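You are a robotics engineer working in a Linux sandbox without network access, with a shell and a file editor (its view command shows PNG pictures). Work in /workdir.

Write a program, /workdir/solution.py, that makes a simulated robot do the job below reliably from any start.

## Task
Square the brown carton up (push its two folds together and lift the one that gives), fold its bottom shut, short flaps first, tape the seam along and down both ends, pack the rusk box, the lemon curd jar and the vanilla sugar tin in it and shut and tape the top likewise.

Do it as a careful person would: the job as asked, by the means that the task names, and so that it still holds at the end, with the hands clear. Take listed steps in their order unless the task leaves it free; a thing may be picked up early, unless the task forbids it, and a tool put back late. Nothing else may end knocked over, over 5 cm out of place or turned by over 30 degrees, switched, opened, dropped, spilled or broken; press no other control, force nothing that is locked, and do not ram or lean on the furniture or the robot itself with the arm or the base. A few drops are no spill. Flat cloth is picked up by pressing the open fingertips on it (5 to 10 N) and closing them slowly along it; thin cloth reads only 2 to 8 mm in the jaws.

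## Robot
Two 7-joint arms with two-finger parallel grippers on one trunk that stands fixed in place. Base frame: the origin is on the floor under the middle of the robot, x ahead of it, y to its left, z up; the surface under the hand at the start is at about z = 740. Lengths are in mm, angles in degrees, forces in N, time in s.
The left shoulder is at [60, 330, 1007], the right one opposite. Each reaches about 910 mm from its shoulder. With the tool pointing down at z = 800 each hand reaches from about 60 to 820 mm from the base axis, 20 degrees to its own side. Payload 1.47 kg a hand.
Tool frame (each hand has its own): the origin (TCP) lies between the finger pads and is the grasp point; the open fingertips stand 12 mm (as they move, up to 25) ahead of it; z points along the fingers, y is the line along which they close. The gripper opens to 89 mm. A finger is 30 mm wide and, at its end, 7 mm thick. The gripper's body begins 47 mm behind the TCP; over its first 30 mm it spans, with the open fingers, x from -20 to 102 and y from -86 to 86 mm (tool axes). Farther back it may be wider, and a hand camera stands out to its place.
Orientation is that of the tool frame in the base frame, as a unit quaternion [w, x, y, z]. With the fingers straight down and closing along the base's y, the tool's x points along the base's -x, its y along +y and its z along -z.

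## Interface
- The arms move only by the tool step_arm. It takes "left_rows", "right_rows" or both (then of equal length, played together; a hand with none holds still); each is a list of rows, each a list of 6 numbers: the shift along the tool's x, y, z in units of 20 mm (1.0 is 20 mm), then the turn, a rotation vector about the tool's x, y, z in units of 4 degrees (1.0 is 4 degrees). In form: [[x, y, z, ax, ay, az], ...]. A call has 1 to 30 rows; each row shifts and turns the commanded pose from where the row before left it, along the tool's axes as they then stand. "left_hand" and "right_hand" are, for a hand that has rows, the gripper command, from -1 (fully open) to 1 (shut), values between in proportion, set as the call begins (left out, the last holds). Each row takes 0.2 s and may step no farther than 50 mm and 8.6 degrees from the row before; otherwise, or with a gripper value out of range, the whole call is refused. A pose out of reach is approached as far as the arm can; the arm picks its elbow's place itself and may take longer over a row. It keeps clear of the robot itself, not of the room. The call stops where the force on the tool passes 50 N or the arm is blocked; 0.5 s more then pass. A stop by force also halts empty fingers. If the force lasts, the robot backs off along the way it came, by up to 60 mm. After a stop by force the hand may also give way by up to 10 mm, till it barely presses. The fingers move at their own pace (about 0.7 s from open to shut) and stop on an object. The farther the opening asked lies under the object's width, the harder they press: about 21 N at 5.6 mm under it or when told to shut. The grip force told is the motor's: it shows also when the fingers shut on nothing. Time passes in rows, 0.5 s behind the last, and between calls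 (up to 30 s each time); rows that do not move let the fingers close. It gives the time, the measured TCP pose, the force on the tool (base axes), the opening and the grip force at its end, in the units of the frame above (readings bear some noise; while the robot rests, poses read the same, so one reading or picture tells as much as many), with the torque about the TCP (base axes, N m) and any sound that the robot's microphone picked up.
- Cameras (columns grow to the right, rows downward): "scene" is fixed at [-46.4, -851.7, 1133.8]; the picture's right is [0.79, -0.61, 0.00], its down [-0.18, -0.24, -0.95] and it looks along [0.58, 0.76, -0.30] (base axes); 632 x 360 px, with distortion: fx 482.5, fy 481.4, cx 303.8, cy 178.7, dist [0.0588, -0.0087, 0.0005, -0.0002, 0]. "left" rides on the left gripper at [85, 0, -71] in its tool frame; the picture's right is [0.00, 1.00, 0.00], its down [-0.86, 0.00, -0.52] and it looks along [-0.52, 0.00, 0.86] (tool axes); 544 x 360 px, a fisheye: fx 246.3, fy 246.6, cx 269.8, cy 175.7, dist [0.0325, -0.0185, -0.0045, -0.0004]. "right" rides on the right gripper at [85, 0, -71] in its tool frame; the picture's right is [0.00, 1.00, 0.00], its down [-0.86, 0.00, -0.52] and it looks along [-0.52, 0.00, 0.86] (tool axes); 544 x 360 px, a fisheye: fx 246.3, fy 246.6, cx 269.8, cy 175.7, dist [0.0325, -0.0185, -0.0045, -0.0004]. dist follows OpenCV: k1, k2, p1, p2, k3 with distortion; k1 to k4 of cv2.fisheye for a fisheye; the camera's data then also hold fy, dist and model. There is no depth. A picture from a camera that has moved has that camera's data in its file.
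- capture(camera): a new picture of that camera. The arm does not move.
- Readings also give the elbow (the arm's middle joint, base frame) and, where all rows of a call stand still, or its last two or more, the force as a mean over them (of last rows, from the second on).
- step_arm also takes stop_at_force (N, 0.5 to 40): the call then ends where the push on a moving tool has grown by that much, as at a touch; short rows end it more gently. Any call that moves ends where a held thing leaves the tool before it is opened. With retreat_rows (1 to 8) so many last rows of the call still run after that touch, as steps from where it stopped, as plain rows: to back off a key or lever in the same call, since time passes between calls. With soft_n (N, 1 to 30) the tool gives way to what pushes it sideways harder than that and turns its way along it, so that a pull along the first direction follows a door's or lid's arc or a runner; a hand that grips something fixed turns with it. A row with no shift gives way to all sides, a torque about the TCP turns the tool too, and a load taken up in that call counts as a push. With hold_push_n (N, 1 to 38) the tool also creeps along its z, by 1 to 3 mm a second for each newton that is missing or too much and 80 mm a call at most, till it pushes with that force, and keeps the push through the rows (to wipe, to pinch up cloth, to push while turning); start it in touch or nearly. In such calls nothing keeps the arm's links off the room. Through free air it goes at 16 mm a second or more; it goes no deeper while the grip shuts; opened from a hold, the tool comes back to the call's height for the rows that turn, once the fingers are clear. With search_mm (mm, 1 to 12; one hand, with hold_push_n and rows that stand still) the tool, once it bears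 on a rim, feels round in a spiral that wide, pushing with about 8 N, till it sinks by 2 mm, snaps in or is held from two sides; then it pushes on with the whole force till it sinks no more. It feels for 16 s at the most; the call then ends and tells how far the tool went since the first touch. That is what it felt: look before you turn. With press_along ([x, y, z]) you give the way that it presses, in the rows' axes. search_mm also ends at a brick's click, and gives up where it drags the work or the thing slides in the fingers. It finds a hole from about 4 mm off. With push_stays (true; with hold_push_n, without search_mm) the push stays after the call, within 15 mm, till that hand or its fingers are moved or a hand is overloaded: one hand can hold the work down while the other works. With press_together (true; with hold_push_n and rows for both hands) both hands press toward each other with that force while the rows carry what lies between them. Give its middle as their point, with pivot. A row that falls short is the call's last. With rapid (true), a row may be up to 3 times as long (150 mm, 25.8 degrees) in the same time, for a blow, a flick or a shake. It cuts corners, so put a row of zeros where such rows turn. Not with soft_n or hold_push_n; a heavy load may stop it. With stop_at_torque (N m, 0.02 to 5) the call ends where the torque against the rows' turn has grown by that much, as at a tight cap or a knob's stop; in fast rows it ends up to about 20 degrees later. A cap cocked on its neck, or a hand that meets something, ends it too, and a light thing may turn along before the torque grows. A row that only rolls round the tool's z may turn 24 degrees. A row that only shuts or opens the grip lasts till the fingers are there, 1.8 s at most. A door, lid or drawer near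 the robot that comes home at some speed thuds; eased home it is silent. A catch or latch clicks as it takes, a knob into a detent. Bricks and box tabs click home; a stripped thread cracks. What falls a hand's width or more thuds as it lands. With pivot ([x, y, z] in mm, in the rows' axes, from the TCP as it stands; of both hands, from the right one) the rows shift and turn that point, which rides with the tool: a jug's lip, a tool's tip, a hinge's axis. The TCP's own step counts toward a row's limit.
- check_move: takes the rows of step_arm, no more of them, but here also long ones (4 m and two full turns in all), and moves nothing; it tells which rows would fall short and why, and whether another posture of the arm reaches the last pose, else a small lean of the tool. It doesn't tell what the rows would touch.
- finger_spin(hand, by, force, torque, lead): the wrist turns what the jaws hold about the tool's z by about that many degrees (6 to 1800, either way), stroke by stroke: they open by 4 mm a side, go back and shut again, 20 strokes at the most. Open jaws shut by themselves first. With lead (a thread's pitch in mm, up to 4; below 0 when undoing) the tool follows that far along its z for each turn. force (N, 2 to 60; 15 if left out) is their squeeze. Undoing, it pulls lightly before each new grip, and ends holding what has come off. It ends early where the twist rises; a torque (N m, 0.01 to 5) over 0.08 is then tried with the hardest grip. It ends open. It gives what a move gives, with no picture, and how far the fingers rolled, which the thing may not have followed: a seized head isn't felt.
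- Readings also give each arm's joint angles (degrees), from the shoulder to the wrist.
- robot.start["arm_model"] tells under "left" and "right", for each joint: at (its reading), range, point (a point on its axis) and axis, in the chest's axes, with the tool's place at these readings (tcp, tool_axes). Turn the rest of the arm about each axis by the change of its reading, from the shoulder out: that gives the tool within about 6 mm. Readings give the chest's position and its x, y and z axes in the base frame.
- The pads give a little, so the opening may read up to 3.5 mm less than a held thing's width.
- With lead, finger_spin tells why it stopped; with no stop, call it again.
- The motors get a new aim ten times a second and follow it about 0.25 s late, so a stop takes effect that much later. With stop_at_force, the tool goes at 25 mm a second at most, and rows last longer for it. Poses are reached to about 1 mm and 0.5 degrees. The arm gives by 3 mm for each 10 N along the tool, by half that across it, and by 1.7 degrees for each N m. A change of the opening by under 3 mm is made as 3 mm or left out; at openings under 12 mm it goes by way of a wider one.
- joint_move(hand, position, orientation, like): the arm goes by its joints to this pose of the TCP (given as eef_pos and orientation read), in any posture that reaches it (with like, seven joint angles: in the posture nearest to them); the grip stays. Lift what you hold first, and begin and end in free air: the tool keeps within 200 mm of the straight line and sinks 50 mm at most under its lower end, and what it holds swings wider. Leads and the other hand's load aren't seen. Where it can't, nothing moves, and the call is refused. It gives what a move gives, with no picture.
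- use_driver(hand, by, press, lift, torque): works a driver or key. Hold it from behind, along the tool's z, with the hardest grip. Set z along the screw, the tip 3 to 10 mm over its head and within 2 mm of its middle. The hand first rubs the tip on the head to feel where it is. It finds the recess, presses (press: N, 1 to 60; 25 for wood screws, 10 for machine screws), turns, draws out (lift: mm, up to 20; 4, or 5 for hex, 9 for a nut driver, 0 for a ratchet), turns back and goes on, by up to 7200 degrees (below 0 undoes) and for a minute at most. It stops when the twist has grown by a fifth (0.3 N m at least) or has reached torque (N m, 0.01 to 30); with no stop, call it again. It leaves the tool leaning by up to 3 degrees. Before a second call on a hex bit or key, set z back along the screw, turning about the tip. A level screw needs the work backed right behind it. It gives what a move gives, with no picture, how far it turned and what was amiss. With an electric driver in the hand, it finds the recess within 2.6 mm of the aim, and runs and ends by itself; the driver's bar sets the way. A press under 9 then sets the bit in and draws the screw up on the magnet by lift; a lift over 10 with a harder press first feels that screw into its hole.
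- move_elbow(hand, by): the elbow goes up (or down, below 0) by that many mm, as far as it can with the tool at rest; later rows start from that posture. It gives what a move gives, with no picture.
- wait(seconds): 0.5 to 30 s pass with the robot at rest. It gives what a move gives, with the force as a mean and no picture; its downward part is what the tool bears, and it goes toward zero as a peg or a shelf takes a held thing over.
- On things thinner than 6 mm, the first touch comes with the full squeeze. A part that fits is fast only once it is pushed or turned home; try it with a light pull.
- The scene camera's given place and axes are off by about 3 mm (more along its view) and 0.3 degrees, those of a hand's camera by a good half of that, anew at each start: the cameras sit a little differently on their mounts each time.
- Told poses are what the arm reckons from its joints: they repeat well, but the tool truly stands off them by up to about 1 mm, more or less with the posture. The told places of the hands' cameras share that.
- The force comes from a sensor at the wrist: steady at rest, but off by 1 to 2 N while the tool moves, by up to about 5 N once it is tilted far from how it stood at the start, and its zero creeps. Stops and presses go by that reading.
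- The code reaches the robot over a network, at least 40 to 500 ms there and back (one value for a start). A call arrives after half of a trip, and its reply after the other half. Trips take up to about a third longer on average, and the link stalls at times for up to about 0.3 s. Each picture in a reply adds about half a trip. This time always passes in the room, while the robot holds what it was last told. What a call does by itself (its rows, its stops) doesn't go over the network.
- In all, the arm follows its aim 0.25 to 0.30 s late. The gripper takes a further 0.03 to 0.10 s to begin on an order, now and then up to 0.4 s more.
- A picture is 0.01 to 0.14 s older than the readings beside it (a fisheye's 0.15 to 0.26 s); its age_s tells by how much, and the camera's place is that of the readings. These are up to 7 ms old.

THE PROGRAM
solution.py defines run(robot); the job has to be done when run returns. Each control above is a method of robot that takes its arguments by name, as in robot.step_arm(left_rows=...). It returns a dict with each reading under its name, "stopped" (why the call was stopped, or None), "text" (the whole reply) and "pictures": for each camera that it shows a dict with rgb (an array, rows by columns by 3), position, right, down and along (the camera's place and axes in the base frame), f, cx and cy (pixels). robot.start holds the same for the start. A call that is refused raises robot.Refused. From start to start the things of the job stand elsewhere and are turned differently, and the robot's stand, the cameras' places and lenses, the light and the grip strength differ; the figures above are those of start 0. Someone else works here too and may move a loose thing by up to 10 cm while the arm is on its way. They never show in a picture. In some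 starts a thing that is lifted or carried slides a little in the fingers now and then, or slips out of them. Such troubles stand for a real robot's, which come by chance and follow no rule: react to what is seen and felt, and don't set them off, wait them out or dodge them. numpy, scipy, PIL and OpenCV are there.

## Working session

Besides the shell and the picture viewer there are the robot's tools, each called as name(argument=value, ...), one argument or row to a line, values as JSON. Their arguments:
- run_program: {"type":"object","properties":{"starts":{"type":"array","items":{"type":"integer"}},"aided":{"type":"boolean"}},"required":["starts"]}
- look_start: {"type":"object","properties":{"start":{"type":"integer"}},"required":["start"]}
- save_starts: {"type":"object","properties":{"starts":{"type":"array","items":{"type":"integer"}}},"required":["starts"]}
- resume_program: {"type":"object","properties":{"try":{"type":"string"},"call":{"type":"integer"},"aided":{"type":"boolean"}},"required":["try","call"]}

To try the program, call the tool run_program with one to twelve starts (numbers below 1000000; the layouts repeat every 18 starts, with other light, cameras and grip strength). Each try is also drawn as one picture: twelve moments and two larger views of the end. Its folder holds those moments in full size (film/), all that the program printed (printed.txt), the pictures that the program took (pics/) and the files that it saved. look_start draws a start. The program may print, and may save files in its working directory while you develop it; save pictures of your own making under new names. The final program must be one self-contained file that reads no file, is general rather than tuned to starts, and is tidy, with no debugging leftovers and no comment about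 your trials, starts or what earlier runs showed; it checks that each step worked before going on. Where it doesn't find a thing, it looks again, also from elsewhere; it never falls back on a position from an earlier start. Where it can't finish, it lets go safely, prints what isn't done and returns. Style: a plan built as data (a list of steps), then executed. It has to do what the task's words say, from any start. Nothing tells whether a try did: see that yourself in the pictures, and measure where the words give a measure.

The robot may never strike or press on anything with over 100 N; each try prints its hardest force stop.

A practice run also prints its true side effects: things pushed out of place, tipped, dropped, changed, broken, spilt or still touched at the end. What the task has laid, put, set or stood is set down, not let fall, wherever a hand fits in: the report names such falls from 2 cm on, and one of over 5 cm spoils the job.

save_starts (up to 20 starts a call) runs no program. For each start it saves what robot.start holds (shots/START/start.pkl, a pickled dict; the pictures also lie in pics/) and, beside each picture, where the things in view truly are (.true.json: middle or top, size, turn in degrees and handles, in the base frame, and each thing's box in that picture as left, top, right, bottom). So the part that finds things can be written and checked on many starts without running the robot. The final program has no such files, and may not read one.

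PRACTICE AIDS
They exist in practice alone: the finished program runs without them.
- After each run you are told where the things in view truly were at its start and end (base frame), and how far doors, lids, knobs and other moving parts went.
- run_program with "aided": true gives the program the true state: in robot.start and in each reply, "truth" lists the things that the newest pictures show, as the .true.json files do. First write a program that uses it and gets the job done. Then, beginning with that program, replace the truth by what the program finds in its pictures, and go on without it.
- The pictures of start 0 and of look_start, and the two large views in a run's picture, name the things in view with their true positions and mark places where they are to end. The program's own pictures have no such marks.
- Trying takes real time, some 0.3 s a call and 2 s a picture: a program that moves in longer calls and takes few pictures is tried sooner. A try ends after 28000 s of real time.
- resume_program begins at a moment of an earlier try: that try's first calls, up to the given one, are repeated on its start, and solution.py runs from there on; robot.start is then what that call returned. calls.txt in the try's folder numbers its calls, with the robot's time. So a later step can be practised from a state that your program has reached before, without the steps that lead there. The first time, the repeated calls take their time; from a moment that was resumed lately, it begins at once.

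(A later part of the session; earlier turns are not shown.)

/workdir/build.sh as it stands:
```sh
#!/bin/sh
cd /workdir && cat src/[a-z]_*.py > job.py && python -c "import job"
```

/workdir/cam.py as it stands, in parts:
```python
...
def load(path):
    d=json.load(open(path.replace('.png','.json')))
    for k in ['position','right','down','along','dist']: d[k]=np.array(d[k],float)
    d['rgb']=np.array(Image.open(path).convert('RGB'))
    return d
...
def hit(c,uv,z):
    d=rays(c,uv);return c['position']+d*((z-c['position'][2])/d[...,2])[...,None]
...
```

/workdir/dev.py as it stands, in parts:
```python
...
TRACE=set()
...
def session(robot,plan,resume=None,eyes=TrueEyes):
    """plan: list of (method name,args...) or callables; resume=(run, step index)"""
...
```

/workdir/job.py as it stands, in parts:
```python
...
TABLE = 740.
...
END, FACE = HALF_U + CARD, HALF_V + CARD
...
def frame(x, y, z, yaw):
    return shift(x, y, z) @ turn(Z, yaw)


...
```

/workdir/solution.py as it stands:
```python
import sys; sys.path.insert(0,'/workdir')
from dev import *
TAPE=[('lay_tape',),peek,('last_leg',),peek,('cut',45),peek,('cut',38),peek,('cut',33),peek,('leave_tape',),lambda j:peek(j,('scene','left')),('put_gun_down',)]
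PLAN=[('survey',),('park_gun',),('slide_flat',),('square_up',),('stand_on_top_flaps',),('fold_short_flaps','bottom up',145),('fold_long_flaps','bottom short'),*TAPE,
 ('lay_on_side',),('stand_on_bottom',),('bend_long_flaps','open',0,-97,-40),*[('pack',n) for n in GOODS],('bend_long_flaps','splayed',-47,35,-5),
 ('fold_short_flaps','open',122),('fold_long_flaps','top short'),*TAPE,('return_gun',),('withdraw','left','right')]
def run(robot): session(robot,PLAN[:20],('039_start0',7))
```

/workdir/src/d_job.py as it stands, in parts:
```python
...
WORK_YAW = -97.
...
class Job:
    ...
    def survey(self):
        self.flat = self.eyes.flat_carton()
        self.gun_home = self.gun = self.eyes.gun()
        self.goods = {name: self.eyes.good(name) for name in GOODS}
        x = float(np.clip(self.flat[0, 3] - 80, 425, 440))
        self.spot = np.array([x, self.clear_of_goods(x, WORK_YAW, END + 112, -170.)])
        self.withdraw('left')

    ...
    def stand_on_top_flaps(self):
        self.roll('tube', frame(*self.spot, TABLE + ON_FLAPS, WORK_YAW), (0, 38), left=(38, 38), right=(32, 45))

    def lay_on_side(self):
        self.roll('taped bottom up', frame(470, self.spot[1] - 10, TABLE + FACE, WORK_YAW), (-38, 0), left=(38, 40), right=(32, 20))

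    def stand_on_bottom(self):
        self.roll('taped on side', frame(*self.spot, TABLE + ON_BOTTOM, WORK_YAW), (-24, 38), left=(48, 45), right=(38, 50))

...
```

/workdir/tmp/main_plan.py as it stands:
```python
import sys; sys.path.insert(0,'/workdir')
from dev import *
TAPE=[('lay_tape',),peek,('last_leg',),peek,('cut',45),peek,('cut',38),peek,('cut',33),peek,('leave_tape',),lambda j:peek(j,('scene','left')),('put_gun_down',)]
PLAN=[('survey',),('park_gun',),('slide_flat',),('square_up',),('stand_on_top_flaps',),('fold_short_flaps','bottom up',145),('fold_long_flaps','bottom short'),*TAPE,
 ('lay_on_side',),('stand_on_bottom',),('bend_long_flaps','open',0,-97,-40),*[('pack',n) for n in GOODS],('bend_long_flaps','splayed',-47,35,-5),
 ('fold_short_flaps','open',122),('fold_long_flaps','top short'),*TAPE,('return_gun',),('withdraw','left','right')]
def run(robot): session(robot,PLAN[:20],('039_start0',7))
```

View /workdir/tmp/v.png

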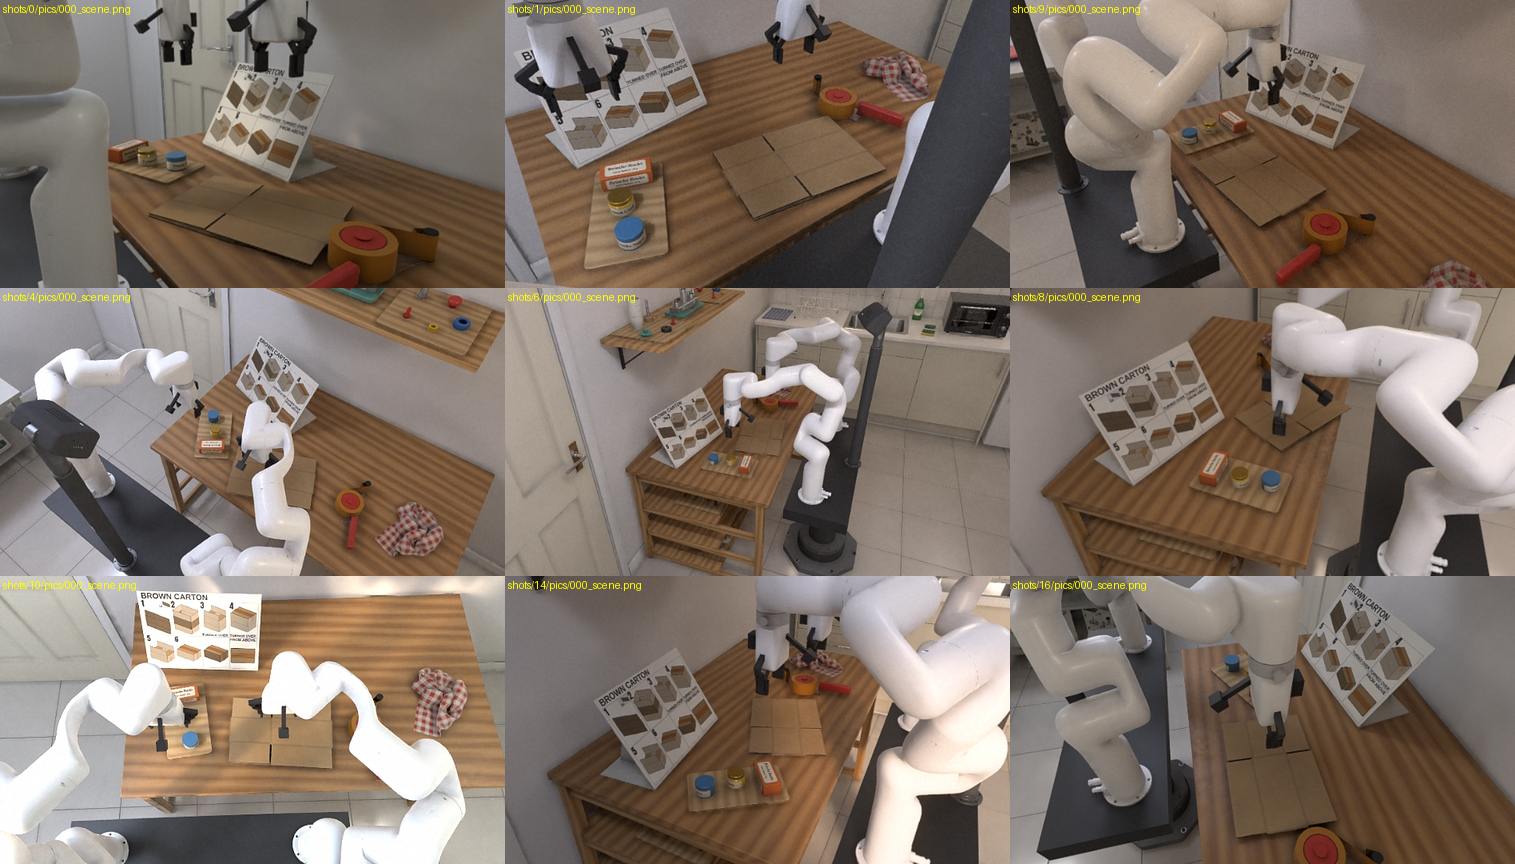

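```bash
cd /workdir; cat lay.py; python - <<'E'
import cam,numpy as np
np.set_printoptions(precision=0,suppress=True)
P={0:((202,145),(292,178),0,0),1:((578,165),(707,103),1,0),9:((1246,112),(1325,148),2,0),4:((236,388),(294,433),0,1),6:((673,467),(723,432),1,1),8:((1130,480),(1224,420),2,1),10:((146,668),(259,670),0,2),14:((648,793),(717,724),1,2),16:((1301,648),(1362,725),2,2)}
for n,(a,b,i,j) in P.items():
    c=cam.load(f'shots/{n}/pics/000_scene.png');uv=(np.array([a,b])-[505*i,288*j])/0.8
    H=cam.hit(c,uv,742);print(n,H[:,:2].ravel(),np.linalg.norm(H[0]-H[1]).round())
E
```

```text
import json,pickle,numpy as np
from core import *
def things(s):
    T={}
    for c in ['scene','left','right']:
        for t in json.load(open(f'/workdir/shots/{s}/pics/000_{c}.true.json'))['things']: T[t['name']]=t
    return T
def fr(t,z=740): return shift(*t['centre'][:2],z)@turn(Z,t['yaw'])
0 [ 585.  198.  623. -186.] 386.0
1 [ 655.  190.  727. -219.] 415.0
9 [ 597.  167.  704. -212.] 394.0
4 [ 859.  206.  790. -199.] 411.0
6 [800. 389. 677.  -2.] 411.0
8 [863. 295. 695. -73.] 405.0
10 [ 726.  254.  705. -182.] 436.0
14 [701. 394. 713. -15.] 409.0
16 [ 707.  166.  773. -264.] 435.0
```

```bash
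cd /workdir; cat >> lay.py <<'E'
_FOOT={1:(655,190,727,-219),9:(597,167,704,-212),4:(859,206,790,-199),6:(800,389,677,-2),8:(863,295,695,-73),10:(726,254,705,-182),14:(701,394,713,-15),16:(707,166,773,-264)}
_things=things
def things(s):
    T=_things(s)
    if 'carton leaflet' not in T and s in _FOOT:
        a,b=np.array(_FOOT[s][:2],float),np.array(_FOOT[s][2:],float);u=(b-a)/np.linalg.norm(b-a);c=(a+b)/2+90*np.array([-u[1],u[0]])
        T['carton leaflet']=dict(centre=[*c,873],yaw=np.degrees(np.arctan2(u[1],u[0])))
    return T
E
sed -i '/^for n in range(18):/,+1d' tmp/stance2.py; python tmp/stance2.py
```

```text
tube (30, 40) [129.  47.] low 76.0 leaf [31, 72, 17]
tube (30, 48) [135.  50.] low 71.0 leaf [49, 90, 36]
tube (30, 56) [140.  54.] low 68.0 leaf [68, 110, 55]
tube (38, 40) [137.  35.] low 84.0 leaf [19, 61, 6]
tube (38, 48) [146.  39.] low 86.0 leaf [42, 84, 28]
tube (38, 56) [152.  45.] low 84.0 leaf [67, 107, 51]
tube (46, 40) [147.  23.] low 90.0 leaf [9, 56, 5]
tube (46, 48) [159.  29.] low 91.0 leaf [36, 83, 29]
tube (46, 56) [167.  37.] low 93.0 leaf [66, 110, 56]
tube (55, 40) [167.  11.] low 93.0 leaf [1, 54, 5]
tube (55, 48) [-180.   20.] low 94.0 leaf [33, 84, 35]
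tube (55, 56) [-173.   31.] low 96.0 leaf [66, 116, 66]
third (30, 40) [115.  52.] low 27.0 leaf [9, 51, 0]
third (30, 48) [121.  54.] low 23.0 leaf [27, 70, 17]
third (30, 56) [125.  58.] low 19.0 leaf [46, 89, 35]
third (38, 40) [122.  41.] low 35.0 leaf [-3, 39, -3]
third (38, 48) [130.  44.] low 37.0 leaf [20, 61, 6]
third (38, 56) [137.  49.] low 35.0 leaf [45, 86, 29]
third (46, 40) [130.  29.] low 41.0 leaf [-3, 34, -3]
third (46, 48) [141.  34.] low 42.0 leaf [14, 61, 7]
third (46, 56) [150.  40.] low 44.0 leaf [44, 88, 34]
third (55, 40) [142.  16.] low 44.0 leaf [-2, 32, -2]
third (55, 48) [158.  22.] low 45.0 leaf [10, 62, 13]
third (55, 56) [168.  32.] low 47.0 leaf [44, 94, 44]
```

```bash
cd /workdir; python - <<'E'
s=open('src/d_job.py').read()
s=s.replace("(0, 38), left=(38, 38), right=(32, 45))","(0, 38), left=(31, 52), right=(32, 45))")
s=s.replace("frame(470, self.spot[1] - 10, TABLE + FACE, WORK_YAW), (-38, 0), left=(38, 40)","frame(455, self.spot[1] - 10, TABLE + FACE, WORK_YAW), (-38, 0), left=(36, 52)")
s=s.replace("left=(48, 45), right=(38, 50))","left=(44, 55), right=(38, 50))")
open('src/d_job.py','w').write(s)
E
./build.sh; time python dry.py
```

```text
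0 [ 425. -172.] 633s | 1 [ 425. -170.] 641s | 2 [ 425. -249.] 631s | 3 [ 425. -170.] 644s | 4 [ 428. -170.] 644s | 5 [ 436. -170.] 641s | 6 [ 425. -170.] 645s | 7 [ 425. -170.] 637s | 8 [ 425. -170.] 642s | 9 [ 425. -198.] 636s | 10 [ 425. -170.] 628s | 11 [ 425. -170.] 640s | 12 [ 425. -170.] 642s | 13 [ 425. -170.] 634s | 14 [ 425. -170.] 644s | 15 [ 425. -198.] 642s | 16 [ 425. -278.] 629s | 17 [ 425. -170.] 642s | 
0 survey | right j7 | survey:350 8 [(-19, 1), (-15, 11), (-15, 15), (-12, 0)]
0 survey | left j7 | withdraw:362 6 [(-17, 12), (-15, 7), (-11, 3), (-11, 6)]
2 slide_flat | right reach | slide_flat:444 1 [(-3, 16)]
19 put_gun_down | right table | put_gun_down:424 18 [(-17, 0), (-17, 1), (-17, 2), (-17, 3)]
20 lay_on_side | left near | roll:537 13 [(-7, 0), (-7, 1), (-7, 3), (-7, 6)]
20 lay_on_side | left near | roll:538 12 [(-3, 1), (-3, 3), (-3, 6), (-3, 7)]
20 lay_on_side | left near | roll:541 12 [(-1, 1), (-1, 3), (-1, 6), (-1, 7)]
21 stand_on_bottom | right near | roll:541 14 [(-10, 1), (-10, 3), (-10, 4), (-10, 5)]
21 stand_on_bottom | right near | roll:548 14 [(-3, 1), (-3, 3), (-3, 4), (-3, 6)]
21 stand_on_bottom | left rusk box | roll:551 5 [(-4, 4), (-4, 5), (-4, 9), (-1, 1)]
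21 stand_on_bottom | left rusk box | roll:552 4 [(-4, 5), (-4, 9), (0, 4), (1, 1)]
21 stand_on_bottom | left lemon curd jar | roll:551 1 [(3, 10)]
21 stand_on_bottom | left lemon curd jar | roll:552 2 [(-6, 10), (4, 15)]
21 stand_on_bottom | left vanilla sugar tin | roll:551 1 [(-4, 11)]
21 stand_on_bottom | left vanilla sugar tin | roll:552 1 [(2, 11)]
41 put_gun_down | right table | put_gun_down:424 18 [(-17, 0), (-17, 1), (-17, 2), (-17, 3)]
42 return_gun | right reach | drag_gun:390 1 [(-1, 16)]
real	1m46.892s
user	1m44.241s
sys	0m0.132s
```

```bash
cd /workdir; python - <<'E'
s=open('src/d_job.py').read()
s=s.replace("frame(455, self.spot[1] - 10, TABLE + FACE, WORK_YAW), (-38, 0), left=(36, 52)","frame(468, self.spot[1] - 10, TABLE + FACE, WORK_YAW), (-38, 0), left=(36, 47)")
s=s.replace("left=(44, 55), right=(38, 50))","left=(48, 50), right=(38, 50))")
s=s.replace("END + 112, -170.)","END + 125, -170.)")
open('src/d_job.py','w').write(s)
E
./build.sh; time python dry.py 0 1 2 4 5 9 10 11 15 16
```

```text
0 [ 425. -185.] 633s | 1 [ 425. -170.] 641s | 2 [ 425. -262.] 631s | 4 [ 428. -177.] 644s | 5 [ 436. -170.] 641s | 9 [ 425. -211.] 635s | 10 [ 425. -171.] 628s | 11 [ 425. -177.] 640s | 15 [ 425. -211.] 641s | 16 [ 425. -292.] 631s | 
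0 survey | right j7 | survey:350 8 [(-19, 1), (-15, 11), (-15, 15), (-12, 0)]
2 slide_flat | right reach | slide_flat:444 1 [(-3, 16)]
19 put_gun_down | right table | put_gun_down:424 10 [(-17, 0), (-17, 1), (-17, 2), (-17, 4)]
21 stand_on_bottom | right near | roll:541 2 [(0, 1), (0, 5)]
21 stand_on_bottom | left rusk box | roll:551 5 [(4, 1), (4, 4), (4, 5), (4, 9)]
21 stand_on_bottom | left rusk box | roll:552 4 [(4, 1), (4, 4), (4, 5), (4, 9)]
21 stand_on_bottom | left lemon curd jar | roll:552 1 [(2, 10)]
21 stand_on_bottom | left vanilla sugar tin | roll:551 1 [(4, 11)]
21 stand_on_bottom | left vanilla sugar tin | roll:552 1 [(5, 11)]
41 put_gun_down | right table | put_gun_down:424 10 [(-17, 0), (-17, 1), (-17, 2), (-17, 4)]
42 return_gun | right reach | drag_gun:390 1 [(-1, 16)]
real	0m50.193s
user	0m49.948s
sys	0m0.078s
```

```bash
cd /workdir; python - <<'E'
s=open('src/d_job.py').read()
s=s.replace("(-24, 38), left=(48, 50)","(-29, 38), left=(49, 50)")
open('src/d_job.py','w').write(s)
s=open('tmp/main_plan.py').read()
s=s.replace("def run(robot): session(robot,PLAN[:20],('039_start0',7))","def run(robot): TRACE.update([26,27,28]);session(robot,PLAN,('045_start0',19))")
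open('solution.py','w').write(s)
E
./build.sh; python - <<'E'
import pickle,sys
sys.path.insert(0,'/workdir')
s=pickle.load(open('/workdir/runs/045_start0/states.pkl','rb'));print({k:pickle.loads(v)[0] for k,v in s.items()})
E
```

```text
{0: 0, 1: 1, 2: 10, 3: 20, 4: 36, 5: 46, 6: 53, 7: 78, 8: 106, 9: 106, 10: 108, 11: 108, 12: 110, 13: 110, 14: 112, 15: 112, 16: 114, 17: 114, 18: 117, 19: 117}
```

resume_program(
  try="045_start0",
  call=117,
  aided=true,
)

```text
start 0: the program ran to its end; ended at 523 s after 95 calls; force stops 1, the hardest at 65 N; side effects: carton left top is still touched; carton right top is still touched; lemon curd jar was let fall 5 cm into its place; picture: runs/048_start0/film.png
truly, at the start (base frame, mm): brown carton middle [399.0, -190.0, 742.0], turned -68.0 degrees; rusk box middle [342.0, 223.0, 770.0], turned 23.0 degrees; brown carton inside top [357.0, -207.0, 818.0], turned -68.0 degrees; lemon curd jar middle [363.0, 135.0, 772.0], turned 20.0 degrees; vanilla sugar tin middle [412.0, 57.0, 770.0], turned 20.0 degrees; brown carton back wall middle [455.0, -328.0, 751.0], turned to 178.0 degrees (shut 90.0, open 0.0); gift board middle [372.0, 138.0, 745.0], turned 20.0 degrees; brown carton back top flap middle [538.0, -295.0, 751.0], turned to 0.0 degrees (shut 90.0, open 0.0); brown carton back bottom flap middle [373.0, -362.0, 751.0], turned to 0.0 degrees (shut 90.0, open 0.0); brown carton right top flap middle [547.0, -329.0, 744.0], turned to -0.0 degrees (shut 90.0, open 0.0); brown carton right bottom flap middle [390.0, -393.0, 744.0], turned to -0.0 degrees (shut 90.0, open 0.0); carton leaflet middle [698.0, 23.0, 873.0], turned -90.0 degrees; brown carton left wall middle [385.0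, -157.0, 748.0], turned to 2.0 degrees (shut 90.0, open 0.0); brown carton front top flap middle [481.0, -156.0, 742.0], turned to 0.0 degrees (shut 90.0, open 0.0); brown carton front bottom flap middle [316.0, -223.0, 742.0], turned to 0.0 degrees (shut 90.0, open 0.0); brown carton left top flap middle [464.0, -125.0, 748.0], turned to 0.0 degrees (shut 90.0, open 0.0)
truly, at the end (base frame, mm): brown carton middle [499.0, -182.0, 792.0], turned -99.0 degrees; lemon curd jar middle [364.0, 123.0, 772.0], turned 17.0 degrees; vanilla sugar tin middle [425.0, -97.0, 767.0], turned -23.0 degrees; brown carton left top flap middle [442.0, -57.0, 877.0], turned to 2.1 degrees (shut 90.0, open 0.0); brown carton right top flap middle [406.0, -275.0, 877.0], turned to 2.1 degrees (shut 90.0, open 0.0); brown carton left wall middle [442.0, -56.0, 792.0], turned to 92.4 degrees (shut 90.0, open 0.0); brown carton right wall middle [405.0, -276.0, 792.0], turned to 92.4 degrees (shut 90.0, open 0.0); brown carton back top flap middle [352.0, -151.0, 881.0], turned to 5.9 degrees (shut 90.0, open 0.0); brown carton front top flap middle [495.0, -181.0, 881.0], turned to 5.8 degrees (shut 90.0, open 0.0); brown carton back wall middle [349.0, -150.0, 792.0], turned to 87.7 degrees (shut 90.0, open 0.0); brown carton front bottom flap middle [461.0, -175.0, 742.0], turned to 90.1 degrees (shut 90.0, open 0.0); gift board middle [372.0, 138.0, 745.0], turned 20.0 degrees; carton leaflet middle [698.0, 23.0, 873.0], turned -90.0 degrees; red tape gun middle [698.0, -555.0, 769.0], turned 4.0 degrees
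truly, parts that move: brown carton back wall turns from 90 (shut) to 0 (open) degrees: 178 at the start, 87.6 to 178 on the way, 87.7 at the end; brown carton back top flap turns from 90 (shut) to 0 (open) degrees: 0 at the start, -98 to 41.1 on the way, 5.9 at the end; brown carton back bottom flap turns from 90 (shut) to 0 (open) degrees: 0 at the start, 0 to 90.1 on the way, 90.1 at the end; brown carton right top flap turns from 90 (shut) to 0 (open) degrees: -0 at the start, -0 to 2.1 on the way, 2.1 at the end; brown carton right bottom flap turns from 90 (shut) to 0 (open) degrees: -0 at the start, -0 to 90 on the way, 89.8 at the end; brown carton left wall turns from 90 (shut) to 0 (open) degrees: 2 at the start, 2 to 92.4 on the way, 92.4 at the end; brown carton front top flap turns from 90 (shut) to 0 (open) degrees: 0 at the start, -95.2 to 41.9 on the way, 5.8 at the end; brown carton front bottom flap turns from 90 (shut) to 0 (open) degrees: 0 at the start, 0 to 90.3 on the way, 90.1 at the end
95 t496 step21 l:[ 248 -151 900] F[-0.8 0.1 -0.3] w0 q[ 52 10 23 119 -24 48 -7] r:[ 585 -191 900] F[0.9 0.3 0. ] w0 q[ 29 31 -21 87 15 80 101] 
      > [492.0, -181.0, 792.0] -97.0 90 bBf=90 btf=-53 bw=88 fBf=90 ftf=-52 lBf=90 ltf=0 lw=92 rBf=90 rtf=-0 rw=92
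   ! hands 15 at row 24/43 
  #197 t502 step30 l:[ 366 -165 910] F[-4.4 1. 0.3] w0 q[ 48 19 16 105 -23 50 -21] r:[ 465 -178 911] F[ 3.6 -0.6 0.8] w0 q[ 37 7 -20 117 9 70 109] 
  #198 t506 step13 l:[ 317 -159 924] F[-0.4 0.3 -0.8] w0 q[ 49 13 18 111 -22 51 -17] r:[ 514 -184 923] F[0.2 0.1 0. ] w0 q[ 34 16 -21 104 11 76 106] 
      > [492.0, -181.0, 792.0] -97.0 90 bBf=90 btf=6 bw=88 fBf=90 ftf=6 lBf=90 ltf=0 lw=92 rBf=90 rtf=-0 rw=92
  #200 t507 step4 l:[ 318 -158 993] F[-0.6 0.1 -0.6] w0 q[ 49 10 19 104 -18 61 -21] r:[ 514 -184 994] F[ 0.6 -0.2 -0.5] w0 q[ 34 13 -21 96 9 86 108] 
      > [492.0, -181.0, 792.0] -97.0 90 bBf=90 btf=6 bw=88 fBf=90 ftf=6 lBf=90 ltf=0 lw=92 rBf=90 rtf=-0 rw=92
== step 27 (resume call 200) ('fold_short_flaps', 'open', 122)
  #202 t510 step8 l:[348 100 992] F[-0.7 0.1 -0.4] w0 q[ 40 -30 2 145 -9 54 -50] 
      > [492.0, -181.0, 792.0] -97.0 90 btf=6 bw=88 fBf=90 ftf=6 lBf=90 ltf=0 lw=92 rBf=90 rtf=-0 rw=92
  #204 t514 step14 r:[ 399 -185 1063] F[ 0. -0.1 -0.1] w0 q[ 44 -23 -17 122 -7 79 37] 
      > [492.0, -181.0, 792.0] -97.0 90 bBf=90 btf=6 bw=88 ftf=6 lBf=90 ltf=0 lw=92 rBf=90 rtf=-0 rw=92
   TRUE open [492.0, -181.0, 792.0] -97.0 90 bBf=90 btf=6 bw=88 ftf=6 lBf=90 ltf=0 lw=92 rBf=90 rtf=-0 rw=92
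   off prior [0. 0. 0.] 0.0
  #207 t520 step27 l:[433 -24 913] F[-0.6 0.4 -0.1] w0 q[ 23 7 16 121 16 46 112] r:[ 399 -319 914] F[-0.5 -0.1 0.1] w0 q[ 21 -25 -27 149 5 52 90] 
      > [492.0, -181.0, 792.0] -97.0 90 bBf=90 btf=6 bw=88 fBf=90 ftf=6 lBf=90 ltf=0 lw=92 rBf=90 rtf=-0 rw=92
  #209 t522 step30 l:[445 -36 915] F[-0.4 2.6 0.2] w0 q[ 25 10 16 116 10 47 119] r:[ 402 -296 915] F[-0.3 -3.2 -0.4] w0 q[ 21 -24 -22 149 6 52 96] stopped in row 7 (left hand): the force on the tool passed its limit at 65 N (the readings
TROUBLE stopped in row 7 (left hand): the force on the tool passed its limit at 65 N (the readings are from after the stop); the commanded pose is now the measured one
   TRUE [499.0, -182.0, 792.0] -99.0 90 bBf=90 btf=6 bw=88 fBf=90 ftf=6 lBf=90 ltf=2 lw=92 rBf=90 rtf=2 rw=92
   TRUE [499.0, -182.0, 792.0] -99.0 90 bBf=90 btf=6 bw=88 fBf=90 ftf=6 lBf=90 ltf=2 lw=92 rBf=90 rtf=2 rw=92
   TRUE [499.0, -182.0, 792.0] -99.0 90 btf=6 bw=88 ftf=6 ltf=2 lw=92 rtf=2 rw=92
```

```bash
cd /workdir; grep -v "^      >" runs/048_start0/printed.txt | cut -c1-230 | sed -n 1,95p
```

```text
== step 19 (resume call 117) ('put_gun_down',)
  #118 t296 step30 r:[ 645 -576 842] F[-0.1 0.9 -4.1] w22 q[ -18 27 -6 112 95 22 -114] 
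  #119 t297 step2 r:[ 645 -576 804] F[ 0.1 0.7 -4. ] w22 q[ -19 32 -6 110 103 23 -123] 
  #120 t300 step12 r:[ 645 -576 769] F[-0.4 0.6 -2.7] w22 q[ -19 37 -6 108 109 24 -129] stopped in row 12 (right hand): the force on the tool changed by as much as was asked; the
  #121 t301 step1 r:[ 645 -576 769] F[-0.7 0.6 0.5] w44 q[ -19 37 -6 108 109 24 -129] 
  #122 t302 step2 r:[ 644 -576 839] F[-0.4 0.7 -0.1] w44 q[ -18 28 -7 112 96 23 -116] 
== step 20 (resume call 122) ('lay_on_side',)
  #123 t304 step4 l:[ 430 84 1055] F[-0.9 -0.1 -1. ] w0 q[ 47 -24 -9 134 -18 48 -147] 
  #124 t308 step17 r:[ 405 -194 1078] F[ 0.3 0.1 -0.4] w44 q[ -2 -22 19 119 7 82 30] 
   TRUE taped bottom up [350.0, -164.0, 866.0] -104.0 90 bBf=90 bw=88 fBf=90 ftf=0 lBf=90 ltf=0 lw=92 rBf=90 rtf=-0 rw=92
   off prior [-1.3 -0.   0. ] 1.0
  #126 t315 step30 l:[428 13 994] F[-0.8 -0.2 -1.7] w45 q[ 50 -16 -16 144 83 28 -33] r:[ 358 -313 997] F[-1.2 0.9 -0.9] w44 q[-15 -42 -14 158 43 69 35] 
  #127 t318 step10 l:[429 -4 867] F[-0.9 0.3 -1.8] w45 q[ 48 8 -20 144 117 53 -24] r:[ 346 -340 865] F[-1.4 1.9 -1.1] w44 q[-12 -12 -30 162 58 67 9] 
  #128 t319 step4 l:[424 -19 867] F[-0.9 0.4 -1.9] w45 q[ 49 8 -19 144 120 50 -25] r:[ 349 -328 866] F[-1.2 1.4 -1.2] w44 q[-11 -14 -28 163 59 65 11] 
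  #129 t322 step10 l:[422 -35 867] F[ 2.4 6.8 -0.9] w46 q[ 50 9 -17 142 124 48 -25] r:[ 354 -309 866] F[-4.2 -5.7 -0.9] w44 q[ -9 -16 -26 165 62 63 12] 
  #130 t329 step30 l:[484 -41 873] F[ 1.1 7.1 -1.6] w46 q[ 38 38 -22 98 72 88 89] r:[ 446 -320 873] F[-2.7 -3.6 -0.9] w44 q[-11 38 -17 103 48 113 92] 
  #131 t330 step3 l:[487 -41 866] F[ 0.9 7.1 -1.4] w46 q[ 36 40 -22 96 72 90 91] r:[ 450 -321 866] F[-2.4 -3.5 -0.8] w44 q[-12 41 -16 101 49 115 93] 
  #132 t332 step4 l:[488 -41 858] F[1. 8.2 2.5] w44 q[ 36 41 -21 95 73 90 90] r:[ 450 -321 856] F[-2.5 -4. 0.5] w44 q[-12 43 -16 101 49 114 93] 
  #133 t334 step6 l:[488 -20 918] F[-0.3 0.3 -0.4] w46 q[ 36 34 -24 97 70 94 94] r:[ 448 -343 916] F[-1.2 3.2 -1.3] w44 q[-14 36 -18 100 47 120 96] 
== step 21 (resume call 133) ('stand_on_bottom',)
  #134 t335 step3 l:[499 76 920] F[-0.3 0.6 -0.3] w46 q[ 28 33 -27 98 63 101 88] 
  #135 t341 step27 r:[ 453 -194 1055] F[ 0. 0.1 -0.1] w44 q[ 12 -12 6 115 2 78 25] 
   TRUE taped on side [468.0, -182.0, 895.0] -97.0 180 bBf=90 bw=88 fBf=90 ftf=0 ltf=0 lw=92 rBf=90 rtf=-0 rw=92
   off prior [0.4 0.1 0. ] 0.0
  #137 t345 step16 l:[453 -7 862] F[-0.8 -0.2 -2.2] w46 q[ 49 7 -12 141 147 32 -40] r:[ 416 -352 859] F[-1.5 1.6 -0.9] w44 q[ 43 -2 -80 156 80 67 -31] 
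  #138 t347 step4 l:[453 -21 861] F[-1.3 -0.5 -2.2] w46 q[ 50 8 -11 139 149 31 -41] r:[ 417 -335 857] F[-1.6 1.7 -0.7] w44 q[ 42 -7 -76 158 81 61 -30] 
  #139 t350 step10 l:[450 -38 860] F[-1.4 8. -1.4] w44 q[ 51 10 -10 136 152 29 -42] r:[ 421 -318 858] F[-1.4 -5.6 -0.3] w44 q[ 42 -10 -73 160 84 57 -31] 
  #140 t354 step18 l:[485 -37 838] F[-0.5 9. 0.9] w44 q[ 31 43 -12 88 57 86 95] r:[ 448 -317 833] F[-0.5 -5.9 -2.9] w45 q[ 18 39 -47 113 57 105 61] 
  #141 t356 step4 l:[486 -37 828] F[-0.4 9.6 2.3] w45 q[ 31 44 -12 88 57 86 94] r:[ 449 -316 824] F[ 0.5 -5.7 0.3] w45 q[ 18 40 -46 113 58 104 60] 
  #142 t358 step6 l:[488 -16 888] F[ 0.2 0.8 -0.1] w44 q[ 30 37 -13 90 54 90 97] r:[ 444 -338 884] F[-1.2 2.1 -1. ] w44 q[ 18 34 -50 111 53 110 64] 
== step 22 (resume call 142) ('bend_long_flaps', 'open', 0, -97, -40)
  #143 t360 step3 l:[500 80 920] F[0.2 0.8 0.1] w44 q[ 24 33 -18 91 50 99 92] 
  #144 t365 step21 r:[ 409 -182 1062] F[ 0.3 0.3 -0.1] w44 q[ 51 -21 -23 120 -8 80 38] 
   TRUE open [503.0, -182.0, 792.0] -97.0 90 btf=1 bw=88 fBf=90 ftf=0 lBf=90 ltf=0 lw=92 rtf=-0 rw=92
   off prior [0.8 2.1 0. ] 0.0
  #146 t372 step30 l:[382 -81 966] F[-0.8 0. -0.3] w0 q[ 46 4 7 116 -6 51 -20] r:[ 478 -241 974] F[ 0.2 0. -0.5] w0 q[ 38 2 -28 112 5 79 96] 
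  #147 t374 step6 l:[ 369 -166 932] F[-0.8 -0.3 -0.2] w0 q[ 56 18 7 103 -18 52 -24] r:[ 485 -180 929] F[ 0.1 0.3 -0.3] w0 q[ 40 10 -25 110 10 75 108] 
  #148 t381 step30 l:[ 285 -156 862] F[-0.3 0.8 4.2] w0 q[ 60 16 9 118 -24 42 -10] r:[ 569 -190 862] F[-0.7 1.1 2.7] w0 q[ 35 31 -27 94 19 74 99] 
  #149 t384 step14 l:[ 313 -158 918] F[-0.8 0. -0.6] w0 q[ 58 13 10 111 -20 50 -18] r:[ 541 -187 920] F[ 0. 0.3 -0.4] w0 q[ 38 22 -28 97 15 78 102] 
  #150 t386 step4 l:[ 313 -158 988] F[-0.8 0.2 -0.7] w0 q[ 57 9 11 105 -17 60 -21] r:[ 541 -187 989] F[-0.1 0.5 -1. ] w0 q[ 37 19 -28 89 13 88 104] 
== step 23 (resume call 150) ('pack', 'rusk box')
  #151 t388 step8 l:[343 100 988] F[-0.4 0. -0.4] w0 q[ 49 -31 -5 145 -14 54 -45] 
  #152 t392 step14 r:[ 411 -186 1063] F[-0.2 0.1 -0.3] w0 q[ 48 -21 -21 120 -7 79 36] 
   TRUE splayed [492.0, -181.0, 792.0] -97.0 90 bBf=90 btf=-53 bw=88 ftf=-52 lBf=90 ltf=0 lw=92 rBf=90 rtf=-0 rw=92
   off prior [  0.3 -11.    0. ] 0.0
  #154 t396 step14 l:[ 398 501 1030] F[-0.2 0.2 0. ] w0 q[ 12 -24 -33 126 -13 75 -14] 
  #155 t400 step16 r:[343 224 870] F[ 0. -0.2 0.4] w72 q[ 67 28 -2 98 -11 44 49] 
  #157 t403 step8 r:[341 223 829] F[-0.1 -0.2 -0.2] w72 q[ 67 32 -2 100 -12 39 52] 
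  #158 t405 step5 r:[342 223 794] F[-0.3 0. -0.4] w72 q[ 67 35 -2 101 -12 35 52] 
  #159 t408 step1 r:[342 224 794] F[-0.3 -0.3 2.1] w51 q[ 67 35 -2 101 -12 35 52] 
  #160 t414 step28 r:[ 422 -173 935] F[ 0.3 0.1 -0.7] w51 q[ 46 -21 -19 145 -19 46 47] 
  #161 t417 step12 r:[ 422 -172 799] F[-0.1 0.1 -0.6] w51 q[ 43 0 -19 153 -24 17 53] 
  #162 t419 step10 r:[ 422 -172 788] F[ 0. -0.1 0.1] w51 q[ 43 3 -19 153 -24 14 53] stopped in row 8 (right hand): the force on the tool changed by as much as was asked; the 
  #163 t420 step1 r:[ 422 -172 788] F[-0.5 -0.3 0.1] w58 q[ 43 3 -19 153 -24 14 53] 
  #164 t423 step11 r:[ 421 -172 948] F[ 0. -0.1 0. ] w58 q[ 43 -22 -15 144 -18 47 46] 
== step 24 (resume call 164) ('pack', 'lemon curd jar')
  #165 t426 step8 r:[ 399 -185 1064] F[ 0. -0.1 0.2] w58 q[ 46 -23 -19 122 -7 80 37] 
   TRUE splayed [492.0, -181.0, 792.0] -97.0 90 bBf=90 btf=-53 bw=88 fBf=90 ftf=-52 lBf=90 ltf=0 lw=92 rBf=90 rtf=-0 rw=92
   off prior [0. 0. 0.] 0.0
  #167 t428 step8 l:[ 400 499 1029] F[-0.5 0.2 -0.2] w0 q[ 13 -23 -33 126 -13 75 -15] 
  #168 t432 step16 r:[367 135 867] F[0.6 0.3 0.7] w72 q[57 32 -7 89 16 72 39] 
  #170 t435 step8 r:[367 135 827] F[ 0.5 0.2 -0.3] w72 q[57 35 -6 91 17 67 38] 
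  #171 t437 step5 r:[368 136 793] F[ 0.4 0. -0.1] w72 q[56 38 -6 92 18 63 36] 
  #172 t438 step1 r:[368 136 793] F[0.5 0.3 0. ] w51 q[56 38 -6 92 18 63 36] 
  #173 t440 step28 r:[368 135 908] F[0.4 0.2 0.3] w46 q[57 30 -8 86 16 78 40] stopped in row 5 (right hand): the held thing left the tool; the commanded pose is now the
  #174 t445 step24 r:[ 399 -238 942] F[ 0.9 -0.3 0.3] w46 q[ 39 -9 -17 129 -11 76 -24] 
  #175 t448 step12 r:[ 400 -237 803] F[ 0.8 -0.1 0.4] w46 q[ 37 6 -17 139 -9 50 -24] 
  #176 t451 step10 r:[ 400 -236 783] F[ 0.7 -0.2 0.4] w46 q[ 42 9 -22 140 -7 47 -25] 
  #177 t452 step1 r:[ 401 -236 784] F[0.9 0.1 0.3] w58 q[ 42 9 -22 140 -7 47 -25] 
  #178 t455 step11 r:[ 400 -236 943] F[0.6 0.2 0.1] w58 q[ 41 -10 -20 129 -11 75 -23] 
== step 25 (resume call 178) ('pack', 'vanilla sugar tin')
  #179 t458 step14 r:[ 398 -184 1063] F[ 0.2 -0.1 -0.2] w58 q[ 37 -22 -11 122 -4 79 34] 
   TRUE splayed [492.0, -181.0, 792.0] -97.0 90 bBf=90 btf=-53 bw=88 fBf=90 ftf=-52 lBf=90 ltf=0 lw=92 rBf=90 rtf=-0 rw=92
   off prior [0. 0. 0.] 0.0
  #181 t461 step8 l:[ 400 499 1030] F[-0.4 0.4 0. ] w0 q[ 13 -23 -33 125 -13 75 -15] 
  #182 t464 step10 r:[416 55 869] F[-0.1 -0.1 0.2] w76 q[ 45 21 -4 106 19 61 55] 
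  #184 t467 step8 r:[416 55 829] F[0.4 0. 0.1] w76 q[ 44 25 -3 107 20 57 54] 
  #185 t469 step5 r:[416 56 793] F[ 0.1 0.1 -0.3] w76 q[ 44 28 -2 108 21 52 52] 
  #186 t471 step1 r:[416 56 793] F[0.3 0. 0.1] w56 q[ 44 28 -2 108 21 52 52] 
  #187 t476 step22 r:[ 415 -104 941] F[-0.2 0.1 -1. ] w56 q[ 35 -8 -10 131 18 58 79] 
  #188 t479 step12 r:[ 416 -104 804] F[-0.1 0.4 -0.9] w56 q[ 35 8 -8 138 30 38 66] 
  #189 t481 step10 r:[ 417 -104 791] F[ 0.1 0. -0.4] w56 q[ 39 10 -12 138 34 36 63] stopped in row 9 (right hand): the force on the tool changed by as much as was asked; the 
  #190 t482 step1 r:[ 416 -103 790] F[ 0. -0.1 -0.2] w62 q[ 39 11 -12 138 34 36 64] 
  #191 t486 step11 r:[ 417 -104 949] F[ 0.1 0.1 -0.1] w62 q[ 38 -8 -13 130 18 60 80] 
== step 26 (resume call 191) ('bend_long_flaps', 'splayed', -47, 35, -5)
  #192 t490 step14 r:[ 399 -187 1062] F[-0.1 0.2 0. ] w62 q[ 41 -23 -15 123 -6 79 35] 
   TRUE splayed [492.0, -181.0, 792.0] -97.0 90 bBf=90 btf=-53 bw=88 fBf=90 ftf=-52 lBf=90 ltf=0 lw=92 rBf=90 rtf=-0 rw=92
   off prior [0. 0. 0.] 0.0
  #195 t496 step21 l:[ 248 -151 900] F[-0.8 0.1 -0.3] w0 q[ 52 10 23 119 -24 48 -7] r:[ 585 -191 900] F[0.9 0.3 0. ] w0 q[ 29 31 -21 87 15 80 101] 
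   ! hands 15 at row 24/43 
  #197 t502 step30 l:[ 366 -165 910] F[-4.4 1. 0.3] w0 q[ 48 19 16 105 -23 50 -21] r:[ 465 -178 911] F[ 3.6 -0.6 0.8] w0 q[ 37 7 -20 117 9 70 109] 
  #198 t506 step13 l:[ 317 -159 924] F[-0.4 0.3 -0.8] w0 q[ 49 13 18 111 -22 51 -17] r:[ 514 -184 923] F[0.2 0.1 0. ] w0 q[ 34 16 -21 104 11 76 106] 
  #200 t507 step4 l:[ 318 -158 993] F[-0.6 0.1 -0.6] w0 q[ 49 10 19 104 -18 61 -21] r:[ 514 -184 994] F[ 0.6 -0.2 -0.5] w0 q[ 34 13 -21 96 9 86 108] 
== step 27 (resume call 200) ('fold_short_flaps', 'open', 122)
  #202 t510 step8 l:[348 100 992] F[-0.7 0.1 -0.4] w0 q[ 40 -30 2 145 -9 54 -50] 
```

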